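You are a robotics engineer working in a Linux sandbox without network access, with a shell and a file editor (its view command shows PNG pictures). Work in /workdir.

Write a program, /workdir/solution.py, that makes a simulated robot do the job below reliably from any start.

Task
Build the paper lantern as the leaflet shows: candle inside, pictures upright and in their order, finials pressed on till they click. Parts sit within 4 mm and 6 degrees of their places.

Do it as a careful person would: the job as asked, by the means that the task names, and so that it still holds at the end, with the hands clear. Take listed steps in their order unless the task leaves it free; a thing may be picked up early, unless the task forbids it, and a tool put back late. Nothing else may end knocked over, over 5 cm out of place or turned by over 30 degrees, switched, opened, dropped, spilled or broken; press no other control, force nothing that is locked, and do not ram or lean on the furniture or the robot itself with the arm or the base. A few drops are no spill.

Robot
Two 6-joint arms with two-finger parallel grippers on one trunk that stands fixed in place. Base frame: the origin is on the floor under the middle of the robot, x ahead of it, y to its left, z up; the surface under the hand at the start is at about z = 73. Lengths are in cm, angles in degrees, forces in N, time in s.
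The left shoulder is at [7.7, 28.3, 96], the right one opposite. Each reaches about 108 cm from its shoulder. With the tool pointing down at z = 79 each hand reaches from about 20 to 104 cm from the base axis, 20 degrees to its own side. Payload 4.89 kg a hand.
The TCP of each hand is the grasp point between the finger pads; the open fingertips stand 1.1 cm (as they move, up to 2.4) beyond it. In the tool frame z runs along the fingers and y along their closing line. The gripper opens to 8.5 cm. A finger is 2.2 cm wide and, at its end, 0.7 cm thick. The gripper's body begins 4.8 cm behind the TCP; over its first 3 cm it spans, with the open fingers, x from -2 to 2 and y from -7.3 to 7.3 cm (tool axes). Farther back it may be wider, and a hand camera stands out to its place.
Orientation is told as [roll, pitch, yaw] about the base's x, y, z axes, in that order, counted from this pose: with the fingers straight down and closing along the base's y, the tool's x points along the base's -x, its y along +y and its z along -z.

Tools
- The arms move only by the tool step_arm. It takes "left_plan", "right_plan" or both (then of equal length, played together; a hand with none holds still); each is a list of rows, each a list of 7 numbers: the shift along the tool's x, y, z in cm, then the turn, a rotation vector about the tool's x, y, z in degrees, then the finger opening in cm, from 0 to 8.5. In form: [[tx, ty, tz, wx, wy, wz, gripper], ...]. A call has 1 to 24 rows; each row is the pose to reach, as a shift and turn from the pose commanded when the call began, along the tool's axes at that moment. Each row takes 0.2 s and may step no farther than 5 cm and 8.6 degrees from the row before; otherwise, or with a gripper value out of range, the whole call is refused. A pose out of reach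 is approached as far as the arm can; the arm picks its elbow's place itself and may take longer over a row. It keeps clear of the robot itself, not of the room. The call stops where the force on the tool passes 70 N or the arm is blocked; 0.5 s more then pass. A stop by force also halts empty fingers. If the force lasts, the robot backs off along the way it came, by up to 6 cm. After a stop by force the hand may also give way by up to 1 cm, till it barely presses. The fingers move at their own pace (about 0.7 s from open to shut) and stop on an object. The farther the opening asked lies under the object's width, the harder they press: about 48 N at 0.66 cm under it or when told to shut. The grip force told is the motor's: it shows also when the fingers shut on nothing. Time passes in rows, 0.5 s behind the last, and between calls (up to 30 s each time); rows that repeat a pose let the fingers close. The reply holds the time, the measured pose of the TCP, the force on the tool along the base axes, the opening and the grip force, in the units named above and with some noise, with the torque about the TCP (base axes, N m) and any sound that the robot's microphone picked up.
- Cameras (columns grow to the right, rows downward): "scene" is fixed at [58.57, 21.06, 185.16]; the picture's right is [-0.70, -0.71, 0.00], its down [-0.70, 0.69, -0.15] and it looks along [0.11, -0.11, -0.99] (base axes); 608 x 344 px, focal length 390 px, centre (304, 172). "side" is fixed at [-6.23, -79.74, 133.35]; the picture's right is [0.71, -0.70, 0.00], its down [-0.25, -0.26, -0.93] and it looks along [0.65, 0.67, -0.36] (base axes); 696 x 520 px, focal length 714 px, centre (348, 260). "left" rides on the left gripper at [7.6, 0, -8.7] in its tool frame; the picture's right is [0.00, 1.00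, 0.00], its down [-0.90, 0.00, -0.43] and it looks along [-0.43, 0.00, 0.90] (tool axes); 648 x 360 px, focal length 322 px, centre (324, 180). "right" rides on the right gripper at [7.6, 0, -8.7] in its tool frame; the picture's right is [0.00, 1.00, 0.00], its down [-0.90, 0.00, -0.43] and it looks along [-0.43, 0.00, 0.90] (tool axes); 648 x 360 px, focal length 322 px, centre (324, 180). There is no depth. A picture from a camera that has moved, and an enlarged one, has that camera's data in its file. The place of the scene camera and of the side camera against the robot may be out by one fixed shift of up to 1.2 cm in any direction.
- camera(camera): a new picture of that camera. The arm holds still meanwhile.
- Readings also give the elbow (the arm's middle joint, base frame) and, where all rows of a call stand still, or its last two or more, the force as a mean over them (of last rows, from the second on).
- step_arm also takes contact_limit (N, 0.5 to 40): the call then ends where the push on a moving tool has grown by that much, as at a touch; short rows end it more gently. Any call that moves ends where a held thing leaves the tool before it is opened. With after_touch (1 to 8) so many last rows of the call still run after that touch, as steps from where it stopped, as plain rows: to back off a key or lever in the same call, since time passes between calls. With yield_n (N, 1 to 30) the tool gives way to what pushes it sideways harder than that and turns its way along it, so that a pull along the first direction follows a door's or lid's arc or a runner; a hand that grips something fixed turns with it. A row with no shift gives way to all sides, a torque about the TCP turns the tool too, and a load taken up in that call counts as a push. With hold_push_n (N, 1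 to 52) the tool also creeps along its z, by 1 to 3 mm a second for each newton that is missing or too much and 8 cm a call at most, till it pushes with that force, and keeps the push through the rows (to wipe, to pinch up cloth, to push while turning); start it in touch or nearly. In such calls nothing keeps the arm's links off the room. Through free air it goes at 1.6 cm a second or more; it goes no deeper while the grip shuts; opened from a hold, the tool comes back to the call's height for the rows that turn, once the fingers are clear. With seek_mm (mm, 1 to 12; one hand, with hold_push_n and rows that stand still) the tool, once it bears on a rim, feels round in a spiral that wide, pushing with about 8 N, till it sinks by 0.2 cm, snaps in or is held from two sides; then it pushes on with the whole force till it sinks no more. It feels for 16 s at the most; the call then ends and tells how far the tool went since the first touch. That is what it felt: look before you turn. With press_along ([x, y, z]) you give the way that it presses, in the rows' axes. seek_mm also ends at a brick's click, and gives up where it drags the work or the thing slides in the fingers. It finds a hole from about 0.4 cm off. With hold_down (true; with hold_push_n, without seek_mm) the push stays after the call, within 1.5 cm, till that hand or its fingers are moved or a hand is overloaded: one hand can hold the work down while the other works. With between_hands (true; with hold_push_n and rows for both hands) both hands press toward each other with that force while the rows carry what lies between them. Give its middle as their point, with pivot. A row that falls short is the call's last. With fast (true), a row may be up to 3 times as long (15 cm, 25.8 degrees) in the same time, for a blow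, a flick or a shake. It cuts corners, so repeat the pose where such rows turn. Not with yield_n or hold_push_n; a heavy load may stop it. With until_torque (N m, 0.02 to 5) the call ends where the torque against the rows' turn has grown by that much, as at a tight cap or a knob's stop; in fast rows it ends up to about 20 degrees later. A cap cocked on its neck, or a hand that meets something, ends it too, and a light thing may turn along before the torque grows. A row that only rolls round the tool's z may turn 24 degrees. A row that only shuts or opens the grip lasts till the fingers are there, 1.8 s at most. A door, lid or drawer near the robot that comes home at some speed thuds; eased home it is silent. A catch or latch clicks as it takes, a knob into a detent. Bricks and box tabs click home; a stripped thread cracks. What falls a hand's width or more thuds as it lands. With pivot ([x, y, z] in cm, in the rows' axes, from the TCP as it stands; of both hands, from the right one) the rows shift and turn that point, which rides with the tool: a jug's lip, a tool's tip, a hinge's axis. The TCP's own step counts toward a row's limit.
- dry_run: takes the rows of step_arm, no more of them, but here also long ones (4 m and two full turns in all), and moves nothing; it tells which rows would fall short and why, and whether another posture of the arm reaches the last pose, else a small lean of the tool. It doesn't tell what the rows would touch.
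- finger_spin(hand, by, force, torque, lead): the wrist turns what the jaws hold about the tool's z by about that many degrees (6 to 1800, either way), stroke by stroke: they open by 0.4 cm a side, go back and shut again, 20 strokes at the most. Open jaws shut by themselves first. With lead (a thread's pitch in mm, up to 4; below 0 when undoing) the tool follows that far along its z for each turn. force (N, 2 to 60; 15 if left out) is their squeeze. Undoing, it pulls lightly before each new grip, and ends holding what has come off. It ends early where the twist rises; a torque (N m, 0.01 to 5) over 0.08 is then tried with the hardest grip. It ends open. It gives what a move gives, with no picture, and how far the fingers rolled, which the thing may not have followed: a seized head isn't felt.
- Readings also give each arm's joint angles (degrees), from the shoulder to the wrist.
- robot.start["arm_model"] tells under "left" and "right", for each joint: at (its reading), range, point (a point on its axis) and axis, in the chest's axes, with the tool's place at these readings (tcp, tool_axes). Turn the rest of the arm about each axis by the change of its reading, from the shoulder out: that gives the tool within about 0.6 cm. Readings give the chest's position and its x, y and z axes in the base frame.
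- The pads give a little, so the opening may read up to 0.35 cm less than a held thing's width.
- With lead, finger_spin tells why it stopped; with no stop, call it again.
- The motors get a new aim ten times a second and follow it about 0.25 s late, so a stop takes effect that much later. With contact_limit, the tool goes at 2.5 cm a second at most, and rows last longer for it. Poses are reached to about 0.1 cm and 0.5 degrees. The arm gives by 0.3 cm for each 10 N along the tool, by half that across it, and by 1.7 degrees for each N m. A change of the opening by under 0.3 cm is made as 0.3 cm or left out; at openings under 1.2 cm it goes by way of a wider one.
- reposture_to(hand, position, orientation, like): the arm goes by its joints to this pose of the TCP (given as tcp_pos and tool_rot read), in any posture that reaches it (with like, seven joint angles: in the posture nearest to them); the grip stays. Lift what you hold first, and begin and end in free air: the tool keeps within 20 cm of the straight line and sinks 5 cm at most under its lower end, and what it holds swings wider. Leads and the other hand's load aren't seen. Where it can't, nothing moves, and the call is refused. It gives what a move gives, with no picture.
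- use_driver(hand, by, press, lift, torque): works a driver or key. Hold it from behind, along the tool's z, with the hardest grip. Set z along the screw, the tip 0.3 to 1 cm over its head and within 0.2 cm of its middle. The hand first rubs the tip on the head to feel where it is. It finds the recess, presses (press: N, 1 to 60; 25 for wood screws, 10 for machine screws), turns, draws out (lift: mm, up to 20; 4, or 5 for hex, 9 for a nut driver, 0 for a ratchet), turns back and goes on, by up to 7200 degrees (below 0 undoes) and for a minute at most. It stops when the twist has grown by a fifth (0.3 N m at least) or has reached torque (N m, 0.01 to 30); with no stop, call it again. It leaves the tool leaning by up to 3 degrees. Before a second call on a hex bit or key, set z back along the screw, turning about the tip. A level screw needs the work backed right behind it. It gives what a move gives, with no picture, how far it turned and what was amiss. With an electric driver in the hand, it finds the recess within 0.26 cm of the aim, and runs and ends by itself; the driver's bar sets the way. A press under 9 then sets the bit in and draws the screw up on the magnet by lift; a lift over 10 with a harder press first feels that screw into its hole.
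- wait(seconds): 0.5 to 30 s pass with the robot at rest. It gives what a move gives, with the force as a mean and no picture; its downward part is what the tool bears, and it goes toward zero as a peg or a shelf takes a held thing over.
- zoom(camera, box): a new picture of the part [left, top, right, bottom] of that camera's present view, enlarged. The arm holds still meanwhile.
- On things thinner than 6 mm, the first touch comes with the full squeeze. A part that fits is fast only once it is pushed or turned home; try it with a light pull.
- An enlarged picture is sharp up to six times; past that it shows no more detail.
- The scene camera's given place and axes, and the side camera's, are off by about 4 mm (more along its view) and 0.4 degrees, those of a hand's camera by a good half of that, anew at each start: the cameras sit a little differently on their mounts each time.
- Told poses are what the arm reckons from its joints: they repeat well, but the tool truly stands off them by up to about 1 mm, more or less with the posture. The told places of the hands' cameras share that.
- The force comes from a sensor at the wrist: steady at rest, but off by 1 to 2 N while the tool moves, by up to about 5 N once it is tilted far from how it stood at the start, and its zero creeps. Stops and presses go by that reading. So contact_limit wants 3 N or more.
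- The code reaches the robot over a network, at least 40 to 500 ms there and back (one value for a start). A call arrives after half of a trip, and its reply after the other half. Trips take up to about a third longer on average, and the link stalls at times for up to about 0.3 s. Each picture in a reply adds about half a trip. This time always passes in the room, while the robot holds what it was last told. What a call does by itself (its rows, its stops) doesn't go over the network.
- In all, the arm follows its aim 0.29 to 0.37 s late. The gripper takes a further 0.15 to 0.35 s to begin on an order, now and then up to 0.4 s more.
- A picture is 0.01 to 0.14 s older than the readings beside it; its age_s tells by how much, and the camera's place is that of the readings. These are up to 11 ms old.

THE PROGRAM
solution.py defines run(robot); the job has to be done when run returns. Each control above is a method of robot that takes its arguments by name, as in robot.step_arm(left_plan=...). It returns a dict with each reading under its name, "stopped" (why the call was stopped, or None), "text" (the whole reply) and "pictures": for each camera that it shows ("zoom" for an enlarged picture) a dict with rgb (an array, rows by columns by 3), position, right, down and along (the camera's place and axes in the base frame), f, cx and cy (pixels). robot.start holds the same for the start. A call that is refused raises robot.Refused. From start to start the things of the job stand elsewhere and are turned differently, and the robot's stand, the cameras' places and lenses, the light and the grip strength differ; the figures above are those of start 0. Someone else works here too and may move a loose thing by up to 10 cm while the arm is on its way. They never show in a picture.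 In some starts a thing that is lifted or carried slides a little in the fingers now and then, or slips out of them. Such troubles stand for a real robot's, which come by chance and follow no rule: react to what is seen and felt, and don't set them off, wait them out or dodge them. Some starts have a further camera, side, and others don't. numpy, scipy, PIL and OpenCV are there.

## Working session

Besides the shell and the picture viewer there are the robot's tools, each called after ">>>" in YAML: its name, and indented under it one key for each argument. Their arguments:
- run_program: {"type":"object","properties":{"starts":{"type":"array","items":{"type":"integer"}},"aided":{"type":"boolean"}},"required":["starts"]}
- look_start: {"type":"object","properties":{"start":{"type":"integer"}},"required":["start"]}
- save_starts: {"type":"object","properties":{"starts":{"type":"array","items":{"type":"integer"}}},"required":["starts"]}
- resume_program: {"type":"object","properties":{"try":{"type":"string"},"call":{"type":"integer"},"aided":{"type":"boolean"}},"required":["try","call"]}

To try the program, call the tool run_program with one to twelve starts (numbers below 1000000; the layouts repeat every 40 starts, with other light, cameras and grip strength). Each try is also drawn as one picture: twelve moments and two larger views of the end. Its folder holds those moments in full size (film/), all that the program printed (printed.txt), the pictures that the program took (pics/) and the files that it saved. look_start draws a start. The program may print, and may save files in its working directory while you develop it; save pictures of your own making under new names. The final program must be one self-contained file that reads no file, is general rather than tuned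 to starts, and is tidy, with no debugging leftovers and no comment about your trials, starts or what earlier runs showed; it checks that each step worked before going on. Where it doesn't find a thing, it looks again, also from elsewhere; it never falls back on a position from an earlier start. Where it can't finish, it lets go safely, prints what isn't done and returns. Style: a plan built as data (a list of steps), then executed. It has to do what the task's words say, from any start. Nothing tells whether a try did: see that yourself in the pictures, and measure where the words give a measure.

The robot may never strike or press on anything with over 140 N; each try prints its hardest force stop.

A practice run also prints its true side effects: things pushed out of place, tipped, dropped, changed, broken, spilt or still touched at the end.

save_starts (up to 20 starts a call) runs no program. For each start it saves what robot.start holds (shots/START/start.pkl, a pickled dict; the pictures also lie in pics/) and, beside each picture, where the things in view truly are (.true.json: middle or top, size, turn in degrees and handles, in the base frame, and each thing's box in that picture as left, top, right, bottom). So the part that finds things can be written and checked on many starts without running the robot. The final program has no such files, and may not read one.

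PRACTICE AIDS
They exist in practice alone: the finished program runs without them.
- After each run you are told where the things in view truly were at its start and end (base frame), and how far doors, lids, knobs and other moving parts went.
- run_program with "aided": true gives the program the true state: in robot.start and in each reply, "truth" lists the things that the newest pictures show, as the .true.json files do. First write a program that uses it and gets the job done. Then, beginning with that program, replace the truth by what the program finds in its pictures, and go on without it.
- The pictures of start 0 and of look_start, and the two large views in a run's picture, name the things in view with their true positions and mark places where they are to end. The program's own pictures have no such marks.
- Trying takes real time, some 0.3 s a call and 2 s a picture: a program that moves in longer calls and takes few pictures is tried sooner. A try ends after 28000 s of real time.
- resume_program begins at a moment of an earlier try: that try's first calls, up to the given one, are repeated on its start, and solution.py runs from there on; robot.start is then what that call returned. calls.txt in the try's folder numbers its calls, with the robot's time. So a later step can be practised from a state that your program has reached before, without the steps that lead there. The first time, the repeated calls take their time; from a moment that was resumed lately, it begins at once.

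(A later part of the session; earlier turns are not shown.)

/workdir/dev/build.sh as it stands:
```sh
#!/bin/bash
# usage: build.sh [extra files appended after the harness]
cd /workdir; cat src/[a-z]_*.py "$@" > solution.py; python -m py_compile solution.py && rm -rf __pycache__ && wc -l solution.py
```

```bash
cd /workdir; cat src/g_joining.py
```

```text
# ---------------------------------------------------------------- picking up and setting down

def standing_body(part, reach):
    """How a part that stands or lies on the table may differ from where it is thought to be."""
    if part.shape is POST and tilt_of(part.T) < 10:
        return Body([part], part.T, (0.4, 0.4, 0.05, 1, 1, 2), (reach / 2, reach / 2, 0, 0, 0, 3))
    if part.shape in (PANEL, STRIP) and tilt_of(part.T) < 10:
        return Body([part], part.T, (0.5, 0.3, 0.05, 1.5, 0, 1.5), (reach, reach / 2, 0, 0, 0, 2))
    twist = 20 if part.shape is FINIAL and lies(part.T) else 4 if lies(part.T) or part.shape in (FRAME, PLINTH) else 0
    return Body([part], pose(part.middle()), (1, 1, 0.05, 0, 0, twist), (reach, reach, 0, 0, 0, twist))


def look_again(bench, arm, part, reach=0.8, enough=0.5, either_way=False):
    """Corrects the part's place from where the hand stands; tells whether the part is there."""
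    picture, others, body = bench.picture(arm, part.corners(), 1.5), bench.besides([part]), standing_body(part, reach)
    if either_way and lies(part.T) and part.shape in (FINIAL, POST, CANDLE):
        body = best_turned(picture, part, others, (0, 180), body.spread, body.search)
    else:
        fit([picture], [body], others)
    if body.agreement > enough:
        part.T = rigid(body.placed()[0].T)
    return body.agreement > enough


def reach_for(bench, arm, part, hold):
    """Brings the open hand round the part, with a look on the way and one on arrival."""
    planned = part.T
    for _ in range(3):
        T = part.T @ hold.T
        bench.travel(arm, hold.backed_off(T), min(WIDE_OPEN, hold.opening + 2.5))
        if not look_again(bench, arm, part, either_way=True) or apart(planned, part.T)[1] > 25:
            raise Lost(f"the {part.name} is not as it was")
        if apart(T, part.T @ hold.T)[0] < 0.6:
            break
    T = part.T @ hold.T
    arm.line(hold.backed_off(T), hold.opening, settle=2)
    arm.line(T, step=0.4, contact_limit=7)
    if apart(arm.T, T)[0] > 0.35 or not look_again(bench, arm, part) or apart(T, part.T @ hold.T)[0] > 1.5:
        arm.line(hold.backed_off(T), step=1.5)
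        raise Lost(f"the {part.name} is not between the fingers")
    if apart(T, part.T @ hold.T)[0] > 0.4:
        arm.line(part.T @ hold.T, step=0.3, contact_limit=5)


def grip(bench, arm, part, hold):
    bench.park(bench.other(arm))
    reach_for(bench, arm, part, hold)
    arm.set_jaws(0)
    if abs(arm.opening - hold.width + 0.1) > 0.4:
        let_go(arm, hold)
        raise Lost(f"the {part.name} was not gripped")
    arm.take(part, hold)


def pick_up(bench, arm, part, hold):
    lift = lift_for(bench, part)
    grip(bench, arm, part, hold)
    for _ in range(3):
        if arm.rise(arm.source[2, 3] + lift - part.T[2, 3], step=0.5, contact_limit=15) is None:
            return
    raise Trouble(f"the {part.name} is stuck")


def let_go(arm, hold):
    arm.held = None
    arm.set_jaws(hold.opening)
    arm.line(hold.backed_off(arm.aim), step=1.5, settle=0)


def bring(arm, T, **options):
    """Moves the held part to T."""
    return arm.line(T @ inverse(arm.grip), **options)


def put_down(bench, arm, T):
    """Carries the held part to a resting place and leaves it there; where it meets a rim, it feels round."""
    part = arm.held
    bench.travel(arm, raised(T, lift_for(bench, Thing(part.name, part.shape, T), part)) @ inverse(arm.grip))
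    for shift in [0 * X] + [size * direction(yaw_of(T) + angle) for size in (0.15, 0.3) for angle in (90, 270, 0, 180)]:
        bring(arm, raised(pose(shift) @ T, part.T[2, 3] - T[2, 3]), settle=0)
        bring(arm, raised(pose(shift) @ T, -0.3), step=0.25, settle=0, contact_limit=4)
        if part.T[2, 3] < T[2, 3] + 0.6:
            break
        arm.rise(0.6)
    let_go(arm, arm.hold)
    part.T = T


def put_back(bench, arm):
    """Lifts the held part clear, and returns it to where it was taken from."""
    arm.rise(lift_for(bench, arm.held), step=0.5, contact_limit=8)
    put_down(bench, arm, arm.source)


# ---------------------------------------------------------------- seats

ANY_TURN, QUARTER_TURNS, HALF_TURNS = range(0, 360, 15), (0, 90, 180, 270), (0, 180)


class Seat:
    """Where a part belongs on a base.

    The part meets its guides at the height entry above its home, and is free of all round it
    at the height clear.
    """

    def __init__(self, base, offset, turns, entry, clear=None):
        self.base, self.offset, self.turns, self.entry, self.clear = base, offset, turns, entry, clear or entry

    def home(self, angle=0):
        return self.base.T @ self.offset @ turn(Z, angle)

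    def homes(self):
        return {angle: self.home(angle) for angle in self.turns}

    def nearest_turn(self, part):
        relative = inverse(self.home()) @ part.T
        angle = math.degrees(math.atan2(relative[1, 0] - relative[0, 1], relative[0, 0] + relative[1, 1]))
        return angle if self.turns is ANY_TURN else round(angle / self.turns[1]) * self.turns[1]

    def above(self, part, height):
        """The pose of the part this high over its home."""
        return raised(self.home(self.nearest_turn(part)), height)

    def approach(self, part):
        """The height at which a carried part arrives."""
        return self.clear + 1.8 + SAG.get(part.shape, 0)


def level_lantern(bench):
    """Books the lantern as standing flat on the table."""
    plinth = bench.built[0]
    motion = on_table(*plinth.T[:2, 3], yaw=yaw_of(plinth.T)) @ inverse(plinth.T)
    for thing in bench.built:
        thing.T = rigid(motion @ thing.T)


def lantern_body(bench, reach):
    """The pieces of the lantern that have next to no play."""
    plinth = bench.built[0]
    firm = [thing for thing in bench.built if thing.shape in (PLINTH, POST, FRAME)]
    return Body(firm, plinth.T, (0.5, 0.5, 0.08, 0, 0, 1.5), (reach, reach, 0.1, 0, 0, 3 * reach))


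# ---------------------------------------------------------------- measuring a held part

def held_body(arm, wide, slide=0.0):
    """How the part in the fingers may differ from where it is thought to be: mostly along the pads."""
    frame = arm.T @ pose((fingertip(arm.width) - 1) * Z)
    search = (0.7, 0.15, 0.9, 1, 8, 1) if wide else (0.3, 0.05, 0.3, 0, 2, 0)
    if arm.held.shape in (FRAME, FINIAL):
        search = np.add(search, (0, 0, 0, 3, 0, 3))
    return Body(placed([arm.held], pose(-slide * Z)), frame, (0.5, 0.1, 0.5, 1.5, 5, 1.5), search)


def meeting_points(part, seat):
    """The part's foot, and the mouth of the seat that it is to enter."""
    corners = part.shape.corners
    foot = np.c_[corners[:, :2], np.minimum(corners[:, 2], 2.5)]
    return np.vstack([apply(part.T, foot), apply(seat.above(part, seat.entry), foot[:4])])


def watch(bench, arm, seat):
    """Takes the other hand to where it sees the held part and its seat from a new side."""
    part, observer = arm.held, bench.other(arm)
    around = [seat.above(part, seat.entry)[:3, 3] + 4 * direction(angle) for angle in range(0, 360, 60)]
    points = np.vstack([meeting_points(part, seat), around])
    own, present = (unit(points.mean(0) - (each.T @ CAMERA)[:3, 3]) for each in (arm, observer))
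    down = seat.above(part, 0) @ inverse(arm.grip)
    keep_off = np.vstack([arm.balls(down), arm.balls(arm.hold.backed_off(down))])
    watching = apart(observer.T, PARKED[observer.side])[0] > 2

    def merit(sight):
        crosswise = abs(cross(unit(own * (X + Y)), unit(sight * (X + Y)))[2])
        return 2 * min(crosswise, 0.8) - abs(sight[2]) / 2 - watching * (sight @ present > 0.93)

    elevations = (14, 22, 32) if part.shape is FRAME else (22, 34, 48)
    if not (bench.look_at(observer, points, elevations, (26, 34, 44), merit, keep_off) or watching
            or bench.look_at(observer, points, (10, 28, 40, 56), (22, 30, 52, 64), merit, keep_off)):
        raise Trouble(f"the {part.name} cannot be watched")


def measure(bench, arm, seat, wide):
    """Finds the held part and its seat in both hands' pictures; tells for each whether it was made out."""
    level_lantern(bench)
    part, observer = arm.held, bench.other(arm)
    points = meeting_points(part, seat)
    pictures = [bench.picture(each, points, 2.5 if wide else 1.3) for each in (arm, observer)]
    if wide and part.shape in (POST, PANEL, CANDLE):
        pictures.append(bench.picture(observer, np.vstack([points, part.corners()]), 1.5))
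    if seat.base is bench.built[0]:
        guide, riders = lantern_body(bench, 0.8 if wide else 0.3), bench.built
    else:
        guide, riders = standing_body(seat.base, 0.8 if wide else 0.3), []
    held, others = held_body(arm, wide), bench.besides([part] + guide.things)
    fit(pictures, [held, guide], others)
    for slide in (1.2, 2.4, 3.6) if wide else ():
        if held.agreement < 0.8:
            lower_down = held_body(arm, wide, slide)
            fit(pictures, [lower_down, guide], others)
            held = max(held, lower_down, key=lambda body: body.agreement)
    if held.agreement > 0.55:
        part.T = rigid(held.placed()[0].T)
        arm.grip = inverse(arm.T) @ part.T
    if guide.agreement > 0.55:
        guide.accept(riders)
    return held.agreement > (0.62 if wide else 0.78), guide.agreement > 0.55


def line_up(bench, arm, seat):
    """Measures and corrects till the part hangs straight over its seat."""
    part, wide, misses = arm.held, True, 0
    for _ in range(9):
        part_seen, seat_seen = measure(bench, arm, seat, wide)
        target = seat.above(part, seat.clear + 0.5)
        shift, angle = apart(part.T, target)
        if part_seen and seat_seen:
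            if shift < 0.3 and angle < 1.5:
                return
            over, arm.aim = raised(target, max(part.T[2, 3] - target[2, 3], 0)), arm.T
            if shift > 1 and part.T[2, 3] < target[2, 3]:
                arm.rise(target[2, 3] - part.T[2, 3], step=1)
            if apart(part.T, over)[0] > 0.6:
                bring(arm, over, step=0.5, settle=0, contact_limit=6)
            bring(arm, target, step=0.5, settle=0, contact_limit=6)
        elif wide:
            misses += 1
            if misses == 3:
                break
            if not seat_seen:
                find_lantern(bench, bench.other(arm))
            bench.travel(arm, seat.above(part, seat.approach(part)) @ inverse(arm.grip))
            watch(bench, arm, seat)
        wide = not (part_seen and seat_seen)
    raise Trouble(f"the {part.name} could not be lined up with its seat")


# ---------------------------------------------------------------- joining

def hover(arm, T):
    """Brings the held part's foot finely to T.  The arm stands a little off any aim, so it tries several."""
    shape, random = arm.held.shape, np.random.default_rng(0)
    foot = shape.corners[:4] * (X + Y)
    allowed = np.array((0.07, 0.04) if shape in (PANEL, STRIP) else (0.05, 0.05))
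    aim = T
    for attempt in range(10):
        sway = nudge((attempt > 1) * random.uniform(-1, 1, 6) * (0, 0, 0, 0.5, 0.5, 0))
        bring(arm, aim @ sway, step=0.4, settle=0)
        miss = (apply(inverse(T) @ arm.held.T, foot) - foot)[:, :2]
        if np.all(np.abs(miss) < allowed * (1 + 0.08 * attempt)):
            return
        aim = aim @ nudge(-0.7 * difference(T, arm.held.T) * (1, 1, 0, 0, 0, 1))


def lower(arm, seat, offset):
    """Feels the part down into its seat, entering with this offset; gives how far it has stayed above it."""
    part = arm.held
    home = seat.above(part, 0)
    mouth = raised(home, seat.entry) @ pose(offset)
    if part.T[2, 3] < mouth[2, 3] + 0.7 or not bring(arm, raised(mouth, 0.4), step=0.4, settle=0, contact_limit=4):
        hover(arm, raised(mouth, 0.4))
        hand = inverse(raised(mouth, part.T[2, 3] - mouth[2, 3])) @ arm.aim
        stages = [(raised(mouth, -min(0.6, seat.entry / 2)), 0.08, 8), (raised(home, 0.45), 0.4, 10),
                  (raised(home, -0.3), 0.08, 7)]
        for T, step, limit in stages:
            if part.T[2, 3] - T[2, 3] > 0.25 and arm.line(T @ hand, step=step, settle=0, contact_limit=limit):
                break
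    return part.T[2, 3] - home[2, 3]


ENTRY_OFFSETS = [(0, 0, 0), (0, 0, 0), (0, 0.08, 0), (0, -0.08, 0), (0, 0, 0), (0.1, 0, 0), (-0.1, 0, 0),
                 (0, 0, 0), (0, 0.16, 0), (0, -0.16, 0)]
SNAP_FORCE = 48


def push_down(arm, force, idle):
    """Presses straight down, then rises till the wrist reads its idle force again."""
    arm.play([arm.aim] * 8, hold_push_n=force, press_along=list(map(float, -arm.T[2, :3])))
    for _ in range(14):
        if arm.push < idle + 2:
            break
        arm.rise(0.06 + 0.02 * (arm.push - idle), settle=0)
    arm.aim = arm.T


def join(bench, part, seat, move):
    """Picks the part up and sets it into its seat."""
    arm, hold = move.arm, move.hold
    pick_up(bench, arm, part, hold)
    bench.travel(arm, raised(seat.home(move.turn), seat.approach(part)) @ inverse(arm.grip))
    for attempt, offset in enumerate(ENTRY_OFFSETS):
        if attempt != 1 and not any(offset):
            watch(bench, arm, seat)
        line_up(bench, arm, seat)
        idle, left = arm.push, lower(arm, seat, offset)
        if left < (0.5 if part.shape is FINIAL else 0.3):
            break
        arm.rise(seat.clear + 0.5 - left, step=0.6)
    else:
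        raise Trouble(f"the {part.name} does not go in")
    if part.shape is FINIAL and not arm.snapped:
        push_down(arm, SNAP_FORCE, idle)
    let_go(arm, hold)
    if not is_seated(bench, part, seat):
        raise Lost(f"the {part.name} has not stayed in its seat")


def is_seated(bench, part, seat):
    """Looks whether the part is at home in its seat, and books it if so."""
    for count, arm in enumerate(sorted(bench.arms, key=lambda arm: -np.linalg.norm(arm.T[:3, 3] - part.middle())) * 2):
        if count == 2:
            find_lantern(bench, arm)
        guess, camera = Thing(part.name, part.shape, seat.above(part, 0)), arm.T @ CAMERA
        if unit(guess.middle() - camera[:3, 3]) @ camera[:3, 2] < 0.85 and not bench.look_at(arm, guess.corners(), (35, 50, 65)):
            continue
        body = Body([guess], guess.T, (0.3, 0.3, 0.3, 1, 1, 1), (0.25, 0.25, 0.5, 0, 0, 0))
        fit([bench.picture(arm, guess.corners(), 1.5)], [body], bench.besides([part]))
        if body.agreement > 0.5 and np.linalg.norm(body.six[:3]) < 0.4:
            part.T = guess.T
            bench.built.append(part)
            return True
        bench.park(arm)
    return False


def press_home(bench, part):
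    """Presses on the part's top with shut fingers till it snaps; tells whether it did."""
    top = apply(part.T, part.shape.corners[4:].mean(0))
    for arm, yaw in itertools.product(bench.arms, (0, 45, -45, 90, -90)):
        T = hand_pose(top + (fingertip(0) + 0.6) * Z, yaw)
        if min(bench.room(arm, alone=True).at(raised(T, height), 0) for height in (0, 4)) > 0:
            bench.park(bench.other(arm))
            bench.travel(arm, raised(T, 4), 0)
            arm.snapped, idle = False, arm.push
            arm.line(raised(T, -1.2), step=0.2, settle=0, contact_limit=4)
            push_down(arm, 52, idle)
            arm.line(raised(T, 4), step=1.5)
            return arm.snapped
    return False


# ---------------------------------------------------------------- when a part is not as planned

def free_spots(bench, part, arm):
    """Places on the table or a tray with room round them for the part, the nearest to the arm first."""
    size = max(np.linalg.norm(part.shape.corners - part.shape.middle, axis=1).max() + 1.5, 5.2)
    disc = np.array([(x, y, 0.75, 0.3) for x, y in itertools.product(np.arange(-size, size, 0.8), repeat=2)
                     if math.hypot(x, y) < size])
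    around, (x, y, _) = Solids(bench.besides([part])), apply(MIRROR[arm.side], SHOULDER)
    spots = [on_table(*spot) for spot in itertools.product(np.arange(bench.front + size, bench.back - size, 3.0),
                                                           np.arange(-66, 70, 4.0))]
    spots.sort(key=lambda spot: math.hypot(spot[0, 3] - x, spot[1, 3] - y) + 0.5 * apart(spot, part.T)[0])
    return (spot for spot in spots if around.gap(moved_balls(spot, disc)) > 0)


def stops_at(bench, part, spot, goals, rise, holds, arms):
    """The poses at the spot from which the part can be brought to one of the goals, the easiest first."""
    source, stops = part.T, []
    for rest, yaw in itertools.product(RESTS[part.shape], range(0, 360, 30)):
        part.T = spot @ turn(Z, yaw) @ rest
        set_down(bench, part)
        onward = choose_move(bench, part, goals, rise, holds, arms)
        if onward:
            stops.append((onward.cost, part.T))
    part.T = source
    return [T for _, T in sorted(stops, key=lambda stop: stop[0])]


def lay_elsewhere(bench, part, seat, arms):
    """Lays a part that cannot go straight to its seat so that it is one move nearer to it."""
    take_stock(bench)
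    holds = HOLDS[part.shape] + LAYING_HOLDS.get(part.shape, [])
    if not choose_move(bench, part, {0: part.T}, 4, holds, arms):
        raise Trouble(f"there is no room to take the {part.name}")
    for spot in itertools.islice(free_spots(bench, part, arms[0]), 0, 24, 3):
        stops = stops_at(bench, part, spot, seat.homes(), seat.approach(part), HOLDS[part.shape], arms)
        for _ in range(2):
            for some in (stops[:3], stops[3:]):
                move = choose_move(bench, part, dict(enumerate(some)), 4, holds, arms)
                if move:
                    pick_up(bench, move.arm, part, move.hold)
                    return put_down(bench, move.arm, some[move.turn])
            stops = stops and stops_at(bench, part, spot, dict(enumerate(stops)), 4, holds, arms)
    raise Trouble(f"there is no way to bring the {part.name} to its seat")


def install(bench, name, seat, arms):
    """Brings a loose part of this name into the seat; gives the part and the arm that did it."""
    holds, tried, troubles = list(HOLDS[bench.loose(name)[0].shape]), [], 0
    for _ in range(10):
        moves = [(choose_move(bench, part, seat.homes(), seat.approach(part), holds, arms), part) for part in bench.loose(name)]
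        move, part = min(moves, key=lambda pair: pair[0].cost if pair[0] else math.inf)
        rest = part.T
        try:
            if move is None:
                lay_elsewhere(bench, part, seat, arms)
                continue
            if move.hold in tried:
                holds.remove(move.hold)
            tried.append(move.hold)
            join(bench, part, seat, move)
        except Lost as lost:
            print(f"{lost}: looking for it")
            for arm in bench.arms:
                arm.set_jaws(max(arm.opening, 2.5))
            if np.linalg.norm((part.T - seat.home())[:2, 3]) > 2 or not is_seated(bench, part, seat):
                find_again(bench, part, rest if part.T[2, 3] > rest[2, 3] + 0.3 else part.T)
                take_stock(bench)
                continue
        except Trouble as trouble:
            troubles += 1
            if move is None or troubles > 2:
                raise
            print(f"{trouble}: trying another hold")
            holds = [hold for hold in holds if hold is not move.hold]
            if move.arm.held:
                put_back(bench, move.arm)
            continue
        return part, move.arm
    raise Trouble(f"the {name} keeps getting away")
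```

```bash
cd /workdir; cat src/h_plan.py; cat dev/debug.py dev/drop.py dev/lg.sh
```

```text
# ---------------------------------------------------------------- the steps of the leaflet

RING_HOLDS = [Hold(hand_pose(direction(yaw) * 1.6 * sine(lean) + (DECK + 0.12 + PAD_HALF * sine(lean)) * Z, yaw, lean),
                   6.0, 8.2, lean / 8) for yaw in range(0, 360, 15) for lean in (0, 10, 20)]


def working_ways(bench, plinth):
    """Free ways for the plinth as lists of poses, the best first: near to the right arm, with a corner towards it."""
    shoulder = apply(MIRROR["right"], SHOULDER)
    around = Solids(bench.besides([plinth]))
    panels = Solids([thing for thing in bench.things if thing.shape is PANEL])
    rim = np.array([(*point, 0.3) for point in PLINTH.edges[:, :3]]) - [0, 0, 0.6, 0]
    places = []
    for x, y in itertools.product(np.arange(bench.front + 10, plinth.T[0, 3] + 3), plinth.T[1, 3] + np.arange(-16, 12)):
        radial = math.degrees(math.atan2(y - shoulder[1], x - shoulder[0]))
        twist = (radial - yaw_of(plinth.T)) % 90 - 45
        T = upright((x, y, plinth.T[2, 3]), yaw_of(plinth.T) + twist)
        if panels.gap(np.array([[x, y, TABLE + 8, 0]])) > 15 and around.gap(moved_balls(T, rim)) > 1.5:
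            places.append((math.hypot(x - shoulder[0], y - shoulder[1]) + 0.1 * apart(plinth.T, T)[0], T))
    margin = min(around.gap(moved_balls(plinth.T, rim)), 1.0) - 0.2
    for _, T in sorted(places, key=lambda place: place[0]):
        for shifted, turned in ((0.5, 0.5), (0.6, 0), (1, 0), (0, 1)):
            via = plinth.T @ nudge(difference(plinth.T, T) * np.repeat((shifted, turned), 3))
            way = between(plinth.T, via, 0.7) + between(via, T, 0.7)
            if all(around.gap(moved_balls(at, rim)) > margin for at in way):
                yield way
                break


def set_plinth(bench):
    """Slides the plinth by its ring to where both hands reach over the lantern."""
    plinth = bench.named("plinth")[0]
    bench.built = [plinth]
    for _ in range(4):
        ways = list(itertools.islice(working_ways(bench, plinth), 6))
        ends = [way[-1] for way in ways]
        move = choose_move(bench, plinth, dict(enumerate(ends[:1])), 3, RING_HOLDS, bench.arms[::-1]) or \
            choose_move(bench, plinth, dict(enumerate(ends)), 3, RING_HOLDS, bench.arms[::-1])
        if move is None or (apart(plinth.T, ends[0])[0] < 2 and apart(plinth.T, ends[0])[1] < 8):
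            return
        arm = move.arm
        try:
            grip(bench, arm, plinth, move.hold)
            hand = inverse(plinth.T) @ arm.aim
            arm.play([T @ hand for T in between(plinth.T, ways[move.turn][0], 0.7) + ways[move.turn]])
            let_go(arm, move.hold)
            level_lantern(bench)
            if not look_again(bench, arm, plinth):
                raise Lost("the plinth has not followed the fingers")
            return
        except Lost as lost:
            print(f"{lost}: looking for it")
            arm.line(raised(arm.aim, 6), WIDE_OPEN, step=1.5)
            level_lantern(bench)
            if not find_lantern(bench, arm):
                raise Trouble("the plinth was not found") from lost
    raise Trouble("the plinth keeps getting away")


def free_corner(bench, height):
    """Of the plinth's corners that have no part at this height yet, the one farthest from the left arm."""
    towards = apply(inverse(bench.built[0].T), apply(MIRROR["left"], SHOULDER))
    taken = [apply(inverse(bench.built[0].T), thing.T[:3, 3]) for thing in bench.built]
    free = [(x, y, height) for x, y in CORNERS if all(np.linalg.norm(place - (x, y, height)) > 1 for place in taken)]
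    return pose(max(free, key=lambda place: np.linalg.norm(towards - place)))


def side(bench, number):
    """The sides of the plinth counted anticlockwise from above, from the side of the first panel."""
    plinth, sides = bench.built[0], [turn(Z, 90 * k) @ pose(PITCH * Y) for k in range(4)]
    panels = [thing for thing in bench.built if thing.shape is PANEL]
    if panels:
        towards = apply(inverse(plinth.T), panels[0].T[:3, 3])
        first = max(range(4), key=lambda k: sides[k][:3, 3] @ towards)
    else:
        towards = apply(inverse(plinth.T), apply(MIRROR["right"], SHOULDER))
        first = min(range(4), key=lambda k: (sides[k][:3, 3] + sides[k - 1][:3, 3]) @ towards)
    return sides[(first + number) % 4]


RIM = DECK + POST_TOP - TENON
PIN_LENGTH = PIN_TOP - POST_TOP


def groove_seat(bench, number, height):
    return Seat(bench.built[0], raised(side(bench, number), height), HALF_TURNS, RIM - height, RIM - height + PIN_LENGTH)


def fit_holder(bench):
    install(bench, "holder", Seat(bench.built[0], pose(DECK * Z), ANY_TURN, 0.7), bench.arms)


def fit_candle(bench):
    install(bench, "candle", Seat(bench.named("holder")[0], pose(0.6 * Z), ANY_TURN, 1.6), bench.arms)


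def fit_post(bench):
    install(bench, "post", Seat(bench.built[0], free_corner(bench, DECK - TENON), QUARTER_TURNS, TENON), bench.arms)


def fit_panel(bench, name, number):
    install(bench, name + " panel", groove_seat(bench, number, DECK), bench.arms[::-1])


def fit_strip(bench, number):
    install(bench, "strip", groove_seat(bench, number, DECK + PANEL_HEIGHT), bench.arms[::-1])


def fit_frame(bench):
    install(bench, "frame", Seat(bench.built[0], pose(RIM * Z), QUARTER_TURNS, PIN_LENGTH), bench.arms[::-1])


def fit_finial(bench):
    finial, arm = install(bench, "finial", Seat(bench.built[0], free_corner(bench, RIM + 1), ANY_TURN, PIN_LENGTH - 1), bench.arms)
    if not (arm.snapped or press_home(bench, finial)):
        print("a finial was pressed on, but was not heard to click")


def fit_lid(bench):
    install(bench, "lid", Seat(bench.built[0], pose((RIM + 1 - LID_PLUG) * Z), ANY_TURN, LID_PLUG, 1.0), bench.arms)


PLAN = [
    ("find the parts", survey, ()),
    ("set the plinth within reach", set_plinth, ()),
    ("holder into the ring", fit_holder, ()),
    ("candle into the holder", fit_candle, ()),
    *[(f"post {k + 1}", fit_post, ()) for k in range(4)],
    *[(f"{name} panel", fit_panel, (name, -k)) for k, name in enumerate(("bamboo", "chrysanthemum", "orchid", "plum"))],
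    *[(f"lattice strip {k + 1}", fit_strip, (-k,)) for k in range(4)],
    ("top frame", fit_frame, ()),
    *[(f"finial {k + 1}", fit_finial, ()) for k in range(4)],
    ("lid", fit_lid, ()),
]


def clear_hands(bench):
    """Puts back what a hand still holds, and takes both hands away from the work."""
    for arm in sorted(bench.arms, key=lambda arm: arm.held is not None):
        try:
            if arm.held:
                put_back(bench, arm)
            bench.park(arm)
        except (Trouble, bench.robot.Refused) as trouble:
            print(f"while clearing the {arm.side} hand: {trouble}")
            if arm.held:
                arm.rise(-25, step=0.5, contact_limit=4)
                let_go(arm, arm.hold)
            arm.rise(8, step=0.5, contact_limit=8)


def run(robot):
    bench = Bench(robot)
    for number, (name, step, arguments) in enumerate(PLAN):
        try:
            step(bench, *arguments)
        except (Trouble, robot.Refused) as trouble:
            print(f"stopped at '{name}': {trouble}")
            print("not done: " + ", ".join(name for name, _, _ in PLAN[number:]))
            break
    else:
        print("the lantern is built")
    clear_hands(bench)


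# ======================= development harness
import pickle, sys, time as _time, traceback
np.set_printoptions(suppress=True, linewidth=200)
class Spy:
    def __init__(s, robot): s.r, s.start, s.calls, s.pics = robot, robot.start, 0, 0; s.Refused = robot.Refused; s.quiet = False
    def __getattr__(s, name):
        f = getattr(s.r, name)
        def g(**kw):
            s.calls += 1
            out = f(**kw)
            if 'clock' in out: s.clock = out['clock']
            if name == 'step_arm' and not s.quiet:
                t = out['text']; extra = [l for l in t.split('\n') if l and not l.startswith(('left_', 'right_', 'clock', 'chest')) and 'joints allow' not in l]
                side = 'left' if 'left_plan' in kw else 'right'
                LOG(f"   #{s.calls} {side[0]} n={len(kw[side+'_plan'])} g={kw[side+'_plan'][-1][6]:.1f} {dict((k,v) for k,v in kw.items() if 'plan' not in k) or ''} -> {out[side+'_tcp_pos']} {out[side+'_tool_rot']} o={out[side+'_opening']} F={out[side+'_wrist_force']} {(out['stopped'] or '')[:60]} {' '.join(l for l in extra if l != out['stopped'] and not l.startswith('stopped in row'))[:300]}")
            return out
        return g
_log = open('log.txt', 'w') if __name__ != 'offline' else None
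def LOG(*a): print(*a, file=_log, flush=True)
def show6(T): return np.round(np.r_[T[:3, 3], Rotation.from_matrix(T[:3, :3]).as_euler('xyz', degrees=True)], 2)
_count = [0]
_picture = Bench.picture
def picture(self, arm, *a, **k):
    p = _picture(self, arm, *a, **k); self.robot.pics += 1; p.number = self.robot.pics; return p
Bench.picture = picture
def pack(p): return dict(side=p.arm.side, mount=p.arm.mount.copy(), balls=p.balls.astype(np.float32), focal=p.focal, centre=p.centre, hand=p.hand, number=p.number)
SHAPES = {id(v): k for k, v in list(globals().items()) if isinstance(v, Shape)}
def packt(t): return (t.name, SHAPES.get(id(t.shape)) or t.shape.solids, t.T.copy())
_fit = fit
_recs = open('fits.pkl', 'wb') if __name__ != 'offline' else None
QUIET = [False]
def fit(pictures, bodies, others):
    rec = dict(pics=[pack(p) for p in pictures], bodies=[([packt(t) for t in b.things], b.origin.copy(), b.spread, b.search) for b in bodies], others=[packt(t) for t in others])
    quiet = QUIET[0]; QUIET[0] = True
    _fit(pictures, bodies, others); QUIET[0] = quiet
    if quiet: return
    _count[0] += 1; rec['id'] = _count[0]; rec['six'] = [b.six.copy() for b in bodies]; pickle.dump(rec, _recs); _recs.flush()
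    LOG(f"   fit{_count[0]} {[p.number for p in pictures]} " + ' | '.join(f"{b.things[0].name}{'+' * (len(b.things) > 1)} {b.agreement:.2f} {np.round(b.six, 2)}" for b in bodies))
_calibrate = calibrate
def calibrate(pictures, plinth, others):
    QUIET[0] = True; m = _calibrate(pictures, plinth, others); QUIET[0] = False
    LOG('   calib', np.round(m, 3), [np.round(difference(np.eye(4), a.mount), 2) for a in {p.arm: 0 for p in pictures}], show6(plinth.T)); return m
_likely = likely_places
def likely_places(pictures, things, known, area, *a):
    t = _time.process_time(); out = _likely(pictures, things, known, area, *a)
    pickle.dump(dict(id=0, likely=things[0].name, pics=[pack(p) for p in pictures], known=[packt(t) for t in known], area=area), _recs)
    LOG('   likely', SHAPES.get(id(things[0].shape)), [p.number for p in pictures], ' '.join(f"({T[0,3]:.1f},{T[1,3]:.1f},{yaw_of(T):.0f}):{m:.2f}" for T, m in out), f"{_time.process_time()-t:.1f}s"); return out

import warnings; warnings.filterwarnings('ignore', message='Gimbal')
_choose = choose_move
def choose_move(bench, part, *a):
    t = _time.process_time(); m = _choose(bench, part, *a)
    if sys._getframe(1).f_code.co_name != 'lay_elsewhere' or len(a[2]) > len(HOLDS.get(part.shape, [])): LOG('   move', part.name, m and (round(m.cost, 2), m.arm.side, show6(m.hold.T @ FINGERS_DOWN), m.turn), f"{_time.process_time()-t:.1f}s")
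    return m
_lower = lower
def lower(arm, seat, offset):
    r = _lower(arm, seat, offset); LOG(f'   lower {arm.held.name} left {r:.2f} {offset}'); return r
_print = print
def print(*a, **k):
    _print(*a, **k)
    if not k: LOG('   !!', *a)
_hover = hover
def hover(arm, T):
    c = arm.robot.calls; arm.robot.quiet = True
    try: _hover(arm, T)
    finally: arm.robot.quiet = False
    LOG(f'   hover {arm.robot.calls - c} calls', np.round(difference(T, arm.held.T), 2))
def dump(bench, k):
    d = dict(things=[packt(t) for t in bench.things], bounds=[packt(t) for t in bench.bounds], built=[bench.things.index(t) for t in bench.built],
             mounts=[a.mount for a in bench.arms], jaws=[a.jaws for a in bench.arms], step=k, calls=bench.robot.calls,
             rest={n: v for n, v in vars(bench).items() if n in ('front', 'back')})
    pickle.dump(d, open(f'state{k}.pkl', 'wb'))
def unpackt(t): return Thing(t[0], globals()[t[1]] if isinstance(t[1], str) else Shape(t[1]), rigid(t[2]))
def restore(bench, path):
    d = pickle.load(open(path, 'rb'))
    bench.things = [unpackt(t) for t in d['things']]; bench.bounds = [unpackt(t) for t in d['bounds']]; bench.built = [bench.things[i] for i in d['built']]
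    for a, m, j in zip(bench.arms, d['mounts'], d['jaws']): a.mount, a.jaws = m, j
    vars(bench).update(d['rest']); bench.robot.calls = d['calls']; return d['step']
RESUME, STOP = None, 99
_run, _init = run, Bench.__init__
def run(robot):
    t = _time.time(); spy = Spy(robot); spy.clock = 0
    if RESUME: spy.start = robot.wait(seconds=0.5)
    first = pickle.load(open(RESUME, 'rb'))['step'] if RESUME else 0
    def init(self, r):
        _init(self, r)
        if RESUME: restore(self, RESUME); spy.calls += 1
    Bench.__init__ = init
    def wrap(k, name, step):
        def g(bench, *args):
            dump(bench, k); LOG(f"== {k} {name} call {spy.calls} t={spy.clock:.0f} real={_time.time()-t:.0f}")
            try: step(bench, *args)
            except Exception as e:
                LOG(traceback.format_exc()); raise
            dump(bench, k + 1)
        return g
    PLAN[:] = [(name, wrap(k, name, step), args) for k, (name, step, args) in enumerate(PLAN)][first:STOP]
    _run(spy); LOG(f"== end call {spy.calls} t={spy.clock:.0f} real={_time.time()-t:.0f}")

# ======================= practice only: lets parts fall on purpose to exercise the recovery
CHANCE = {STRIP: 0.35, FRAME: 0.8, FINIAL: 0.25, LID: 0.5}
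_armed, _dropped, _rng = [None], set(), [None]
_pick_up = pick_up
def pick_up(bench, arm, part, hold):
    _pick_up(bench, arm, part, hold)
    if _rng[0] is None: _rng[0] = np.random.default_rng(int(abs(part.T[0, 3]) * 1e4))
    if id(part) not in _dropped and _rng[0].uniform() < CHANCE.get(part.shape, 0): _armed[0] = arm
    _dropped.add(id(part))
_getattr = Spy.__getattr__
def __getattr__(s, name):
    g = _getattr(s, name)
    if name != 'step_arm': return g
    def h(**kw):
        arm = _armed[0]; key = arm and arm.side + '_plan'
        if not arm or key not in kw or len(kw[key]) < 5: return g(**kw)
        _armed[0] = None; rows = [list(r) for r in kw[key]]; k = int(_rng[0].integers(0, len(rows) - 3))
        rows = rows[:k + 4]
        for r in rows[k:]: r[6] = min(8.5, arm.width + 2)
        print(f'DROP {arm.held.name} row {k}/{len(kw[key])}')
        g(**{key: rows}); out = g(**{key: [[0.0] * 7] * 2}); out['stopped'] = 'dropped'; return out
    return h
Spy.__getattr__ = __getattr__
def _tolerant(step):
    def g(bench, *a):
        try: step(bench, *a)
        except (Trouble, IndexError) as e:
            print('SKIP', step.__name__, e); LOG(traceback.format_exc()); clear_hands(bench)
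            if step is fit_frame: raise Trouble('no frame')
    return g
PLAN[:] = [(n, _tolerant(s) if s in (fit_strip, fit_frame, fit_finial, fit_lid, fit_holder, fit_candle) else s, a) for n, s, a in PLAN]
#!/bin/bash
# lg.sh RUN STEP [lines] : the log of one step, compact
awk -v s="== $2 " 'index($0,s)==1{p=1;print;next} /^== /{if(p)exit} p' /workdir/runs/$1/log.txt | sed 's/np.float64//g; s/array//g; s/  */ /g; s/\[ /[/g; s/ \]/]/g; s/'"'"'contact_limit'"'"': /cl/; s/stopped in row //; s/, /,/g' | cut -c1-${4:-170} | head -${3:-200}
```

```bash
cd /workdir; dev/build.sh dev/debug.py; cat dev/mc1.py dev/plan_test.py dev/ed.py; sed -n 1,200p dev/lib.py; ls runs | tail -8
```

```text
2245 solution.py
import sys; sys.argv=['x']
exec(open('/workdir/dev/plan_test.py').read())
rng=np.random.default_rng(1)
paths=sorted(glob.glob('/workdir/runs/01[78]_start*/state17.pkl'))
take_stock=lambda b:None
for it in range(400):
    path=paths[it%len(paths)]; b,_=load(path)
    fs=b.loose('finial'); f=fs[rng.integers(4)]
    for g in fs:
        if g is not f:
            if rng.uniform()<0.5: b.things.remove(g)
            else: g.name='other'
    for _ in range(100):
        T0=f.T; m=f.middle(); a=rng.uniform(0,360)
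        f.T=pose(m+rng.uniform(3,10)*direction(a))@turn(Z,rng.uniform(0,360))@pose(-m)@f.T; set_down(b,f)
        m=f.middle()
        if b.front+1.5<m[0]<b.back and Solids(b.besides([f])).gap(moved_balls(f.T,np.array([[0,0,.8,.85],[0,0,1.5,.85]])))>0: break
        f.T=T0
    T=f.T.copy(); COSTS.clear(); t=time.time()
    try: fit_finial(b)
    except Trouble as e: COSTS.append(f'TROUBLE {e}'); pickle.dump((path,T,[packs for packs in [(x.name,x.T) for x in b.things]]),open(f'/workdir/dev/mc/f{it}.pkl','wb'))
    print(it,path.split('/')[-2],show6(T)[[0,1,2]],' '.join(COSTS),f'{time.time()-t:.0f}s',flush=True)
"""kinematic dry run of the planner on saved worlds: plan_test.py [-v] state files"""
__name__='offline'
exec(open('/workdir/dev/lib.py').read())
class FakeRobot:
    class Refused(Exception): pass
    def __init__(s):
        s.T={k:PARKED[k].copy() for k in PARKED}; s.g={k:8.5 for k in PARKED}; s.calls=0; s.rows=0; s.q={}; s.start=s.reply(); s.width=0
    def reply(s):
        r={'stopped':None,'text':'heard: snap'}
        for k in s.T:
            q=joints_for(k,s.T[k])
            if q is None: print('   !! out of range',k,show6(s.T[k])); q=s.q[k]
            s.q[k]=q
            r.update({k+'_tcp_pos':s.T[k][:3,3],k+'_tool_rot':Rotation.from_matrix((s.T[k]@FINGERS_DOWN)[:3,:3]).as_euler('xyz',degrees=True),k+'_joint angles':np.insert(q,2,0),k+'_opening':s.g[k],k+'_wrist_force':[0,0,0]})
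        return r
    def step_arm(s,**kw):
        k='left' if 'left_plan' in kw else 'right'; rows=kw[k+'_plan']; s.calls+=1; s.rows+=len(rows)+2.5
        P=[np.eye(4)]+[nudge(r[:6]) for r in rows]
        for a,b in zip(P,P[1:]): assert apart(a,b)[0]<5 and apart(a,b)[1]<8.6,apart(a,b)
        s.T[k]=s.T[k]@P[-1]; s.g[k]=rows[-1][6] or s.width; return s.reply()
def fit(pictures,bodies,others):
    for b in bodies: b.agreement=1
Bench.picture=lambda *a,**k:None
_g=grip
def grip(bench,arm,part,hold):
    bench.robot.width=hold.width; _g(bench,arm,part,hold)
_j=join
def join(bench,part,seat,m):
    if V: print('   move',part.name,(round(m.cost,2),m.arm.side,show6(m.hold.T@FINGERS_DOWN),m.turn))
    COSTS.append(f'{m.arm.side[0]}{m.cost:.1f}'); _j(bench,part,seat,m)
_l=lay_elsewhere
def lay_elsewhere(*a): t=time.time(); _l(*a); COSTS.append(f'LAY({time.time()-t:.0f}s)')
_d=Room.detour
def detour(*a): t=time.time(); r=_d(*a); COSTS.append(f'DETOUR({r and len(r)},{time.time()-t:.0f}s)'); return r
Room.detour=detour
V='-v' in sys.argv; COSTS=[]
import warnings; warnings.filterwarnings('ignore')
def load(path):
    d=pickle.load(open(path,'rb')); r=FakeRobot(); b=Bench(r)
    b.things=[unpackt(t) for t in d['things']]; b.bounds=[unpackt(t) for t in d['bounds']]; b.built=[b.things[i] for i in d['built']]
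    for t in b.things: t.T=rigid(t.T)
    vars(b).update(d['rest'])
    if not b.back:
        b.back=b.named('stand')[0].T[0,3]+5; b.front=59.2 if b.back<100 else 64.2
        b.things=[t for t in b.things if not (t.name=='finial' and abs(t.T[1,3]-24.43)<0.1)]
        for t in b.named('bin'): t.shape.solids[0,2]+=0.65; t.shape.solids[0,5]+=0.65
    return b,d['step']
def go(b,first):
    COSTS.clear()
    for name,step,args in PLAN[first:]:
        t=time.time()
        try: step(b,*args)
        except Trouble as e: COSTS.append(f'TROUBLE {name}: {e}'); break
        if V: print(name,f'{time.time()-t:.1f}s',b.robot.calls,show6(b.built[-1].T))
    return b
for path in [a for a in sys.argv[1:] if a.endswith('pkl')]:
    t=time.time(); b=go(*load(path)); print(path.split('/')[-2],show6(b.built[0].T)[[0,1,5]],' '.join(COSTS),f'{b.robot.rows*0.2:.0f}s cpu {time.time()-t:.0f}s',flush=True)
def sub(f,a,b):
    s=open(f).read(); assert a in s,(f,a); open(f,'w').write(s.replace(a,b,1))
def cut(f,a,b,new):
    s=open(f).read(); i=s.index(a); j=s.index(b,i) if b else len(s); open(f,'w').write(s[:i]+new+s[j:])
A,B,C,D,E,F,G,H=['/workdir/src/'+n for n in 'a_geometry.py b_shapes.py c_vision.py d_arms.py e_survey.py f_holds.py g_joining.py h_plan.py'.split()]
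import glob, pickle, sys, time
for f in sorted(glob.glob('/workdir/src/[a-z]_*.py')):
    exec(compile(open(f).read(), f, 'exec'), globals())
class FakeArm:
    def __init__(s, side): s.side = side; s.mount = np.eye(4)
def load_old(path, arms=None):
    arms = arms or {s: FakeArm(s) for s in ('left', 'right')}
    out = []
    for c in pickle.load(open(path, 'rb')):
        b = moved_balls(pose(c['tp'], c['tR']), hand_balls(min(8.5, c['opening'])))
        out.append(Picture(arms[c['side']], c, c['tp'], b))
    return out, arms
def overlay(pic, things, others=None, gamma=0.7):
    im = np.ascontiguousarray((255 * (pic.rgb / 255) ** gamma).astype(np.uint8))
    t = Trace(pic, things, others or Solids([]), 0.2)
    if t.count:
        off, clear = t.peaks(0.05)
        for uv, o, c in zip(pic.pixels(t.points), off, clear):
            good = c > 0.25 and abs(o) < max(0.06, 0.9 * t.grain)
            cv2.circle(im, (int((uv[0] - .5) * 16), int((uv[1] - .5) * 16)), 20, (0, 255, 0) if good else (255, 0, 0), -1, cv2.LINE_AA, 4)
    return im
def montage(ims, cols=3, scale=1.0, out='/workdir/dev/a.png'):
    ims = list(ims)
    while len(ims) % cols: ims.append(ims[0] * 0)
    M = np.vstack([np.hstack(ims[k:k + cols]) for k in range(0, len(ims), cols)])
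    if scale != 1: M = cv2.resize(M, None, fx=scale, fy=scale, interpolation=cv2.INTER_AREA)
    cv2.imwrite(out, M[:, :, ::-1])
def show6(T): return np.round(np.r_[T[:3, 3], Rotation.from_matrix(T[:3, :3]).as_euler('xyz', degrees=True)], 2)
np.set_printoptions(suppress=True, linewidth=200)
def rect(p,T,a,b,k,st=None):
    U,V=np.meshgrid(np.arange(a[0],a[1],1/k),np.arange(b[1],b[0],-1/k))
    im=np.ascontiguousarray((255*(p.colours(apply(T,np.dstack([U,V,0*U])))/255.)**0.7).astype(np.uint8))
    st=st or (0.5 if k>60 else 1 if k>25 else 5)
    for x in np.arange(math.ceil(a[0]/st)*st,a[1],st): cv2.line(im,(int((x-a[0])*k),0),(int((x-a[0])*k),im.shape[0]),(255,0,0)); cv2.putText(im,f"{x:g}",(int((x-a[0])*k)+2,12),0,.4,(255,0,0))
    for y in np.arange(math.ceil(b[0]/st)*st,b[1],st): cv2.line(im,(0,int((b[1]-y)*k)),(im.shape[1],int((b[1]-y)*k)),(255,0,0)); cv2.putText(im,f"{y:g}",(2,int((b[1]-y)*k)-2),0,.4,(255,0,0))
    return im
def start_pics(n):
    s=pickle.load(open(f'/workdir/shots/{n}/start.pkl','rb')); out=[]
    for side in ('left','right'):
        T=pose(s[side+'_tcp_pos'],Rotation.from_euler('xyz',s[side+'_tool_rot'],degrees=True).as_matrix())@FINGERS_DOWN
        out.append(Picture(FakeArm(side),s['pictures'][side],T[:3,3],moved_balls(T,hand_balls(8.5))))
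    return out
def unpackt(t): return Thing(t[0], globals()[t[1]] if isinstance(t[1], str) else Shape(t[1]), t[2].copy())
def records(run):
    out=[]
    with open(f'/workdir/runs/{run}/fits.pkl','rb') as f:
        try:
            while True: out.append(pickle.load(f))
        except Exception: pass
    return out
def picfiles(run):
    return sorted(f for f in glob.glob(f'/workdir/runs/{run}/pics/*') if not f.endswith('json') and '/000_' not in f)
def unpackp(run,d,arms):
    p=Picture.__new__(Picture); a=arms.setdefault(d['side'],FakeArm(d['side'])); a.mount=d['mount']
    p.arm,p.balls,p.shift,p.focal,p.centre,p.hand,p.number=a,d['balls'].astype(float),np.zeros(3),d['focal'],d['centre'],d['hand'],d['number']
    p.rgb=cv2.imread(picfiles(run)[d['number']-1])[:,:,::-1].astype(np.float32); return p
def load_fit(run,k):
    r=[x for x in records(run) if x['id']==k][0]; arms={}
    pics=[unpackp(run,d,arms) for d in r['pics']]
    bodies=[Body([unpackt(t) for t in b[0]],b[1],b[2],b[3]) for b in r['bodies']]
    return pics,bodies,[unpackt(t) for t in r['others']],r
def show_fit(run,k,refit=False):
    pics,bodies,others,r=load_fit(run,k)
    if refit: fit(pics,bodies,others); print([(round(b.agreement,2),np.round(b.six,2)) for b in bodies])
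    else:
        for b,s in zip(bodies,r['six']): b.six=s
    return [overlay(p,[t for b in bodies for t in b.placed()],Solids(others)) for p in pics]
019_start97
019_start98
020_start114
020_start115
020_start117
020_start119
020_start120
020_start121
```

```bash
cd /workdir; grep -h "move finial" runs/019_*/log.txt | awk '{print $5,$9,$10,$11}' | sed 's/[],)]//g' | head -0; grep -h "move finial" runs/019_start10[0-3]/log.txt | sed 's/np.float64//; s/array//; s/  */ /g' | head -20; cat runs/020_start117/printed.txt
```

```text
 move finial ((1.34), 'left', ([ -1.87, 0. , 2.45, 0. , -60. , 0. ]), 30) 0.1s
 move finial ((1.35), 'left', ([ -1.87, 0. , 2.45, 0. , -60. , 0. ]), 30) 0.2s
 move finial ((1.2), 'left', ([ -1.87, 0. , 2.45, 0. , 60. , 180. ]), 300) 0.2s
 move finial None 0.0s
 move finial ((1.26), 'left', ([ -1.87, 0. , 2.45, 0. , -60. , 0. ]), 330) 0.2s
 move finial ((1.3), 'left', ([ -1.87, 0. , 2.45, 0. , -60. , 0. ]), 330) 0.3s
 move finial ((1.6), 'left', ([ -1.86, 0. , 2.09, 0. , -72. , 0. ]), 330) 0.1s
 move finial ((1.34), 'left', ([ -1.87, 0. , 2.45, 0. , -60. , 0. ]), 330) 0.3s
 move finial ((1.59), 'left', ([ -1.86, 0. , 2.09, 0. , -72. , 0. ]), 345) 0.1s
 move finial ((1.6), 'left', ([ -1.86, 0. , 2.09, 0. , -72. , 0. ]), 0) 0.1s
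 move finial None 0.0s
 move finial ((1.46), 'left', ([ -1.87, 0. , 2.45, 0. , 60. , 180. ]), 255) 0.3s
 move finial ((1.36), 'left', ([ -1.87, 0. , 2.45, 0. , 60. , 180. ]), 30) 0.2s
 move finial None 0.0s
 move finial None 0.0s
 move finial ((1.26), 'left', ([ -1.87, 0. , 2.45, 0. , 60. , 180. ]), 255) 0.2s
 move finial None 0.0s
 move finial None 0.0s
 move finial None 0.0s
 move finial ((0.62), 'left', ([ -2.09, 0. , 1.1 , 0. , -90. , 0. ]), 1) 0.2s
DROP strip row 4/14
the strip has left the fingers: looking for it
DROP frame row 10/18
the frame has left the fingers: looking for it
the finial has left the fingers: looking for it
SKIP fit_finial not found: finial
the finial is not between the fingers: looking for it
DROP lid row 7/14
the lid has left the fingers: looking for it
SKIP fit_lid the left hand has no clear way
while clearing the left hand: the left hand has no clear way
the lantern is built
```

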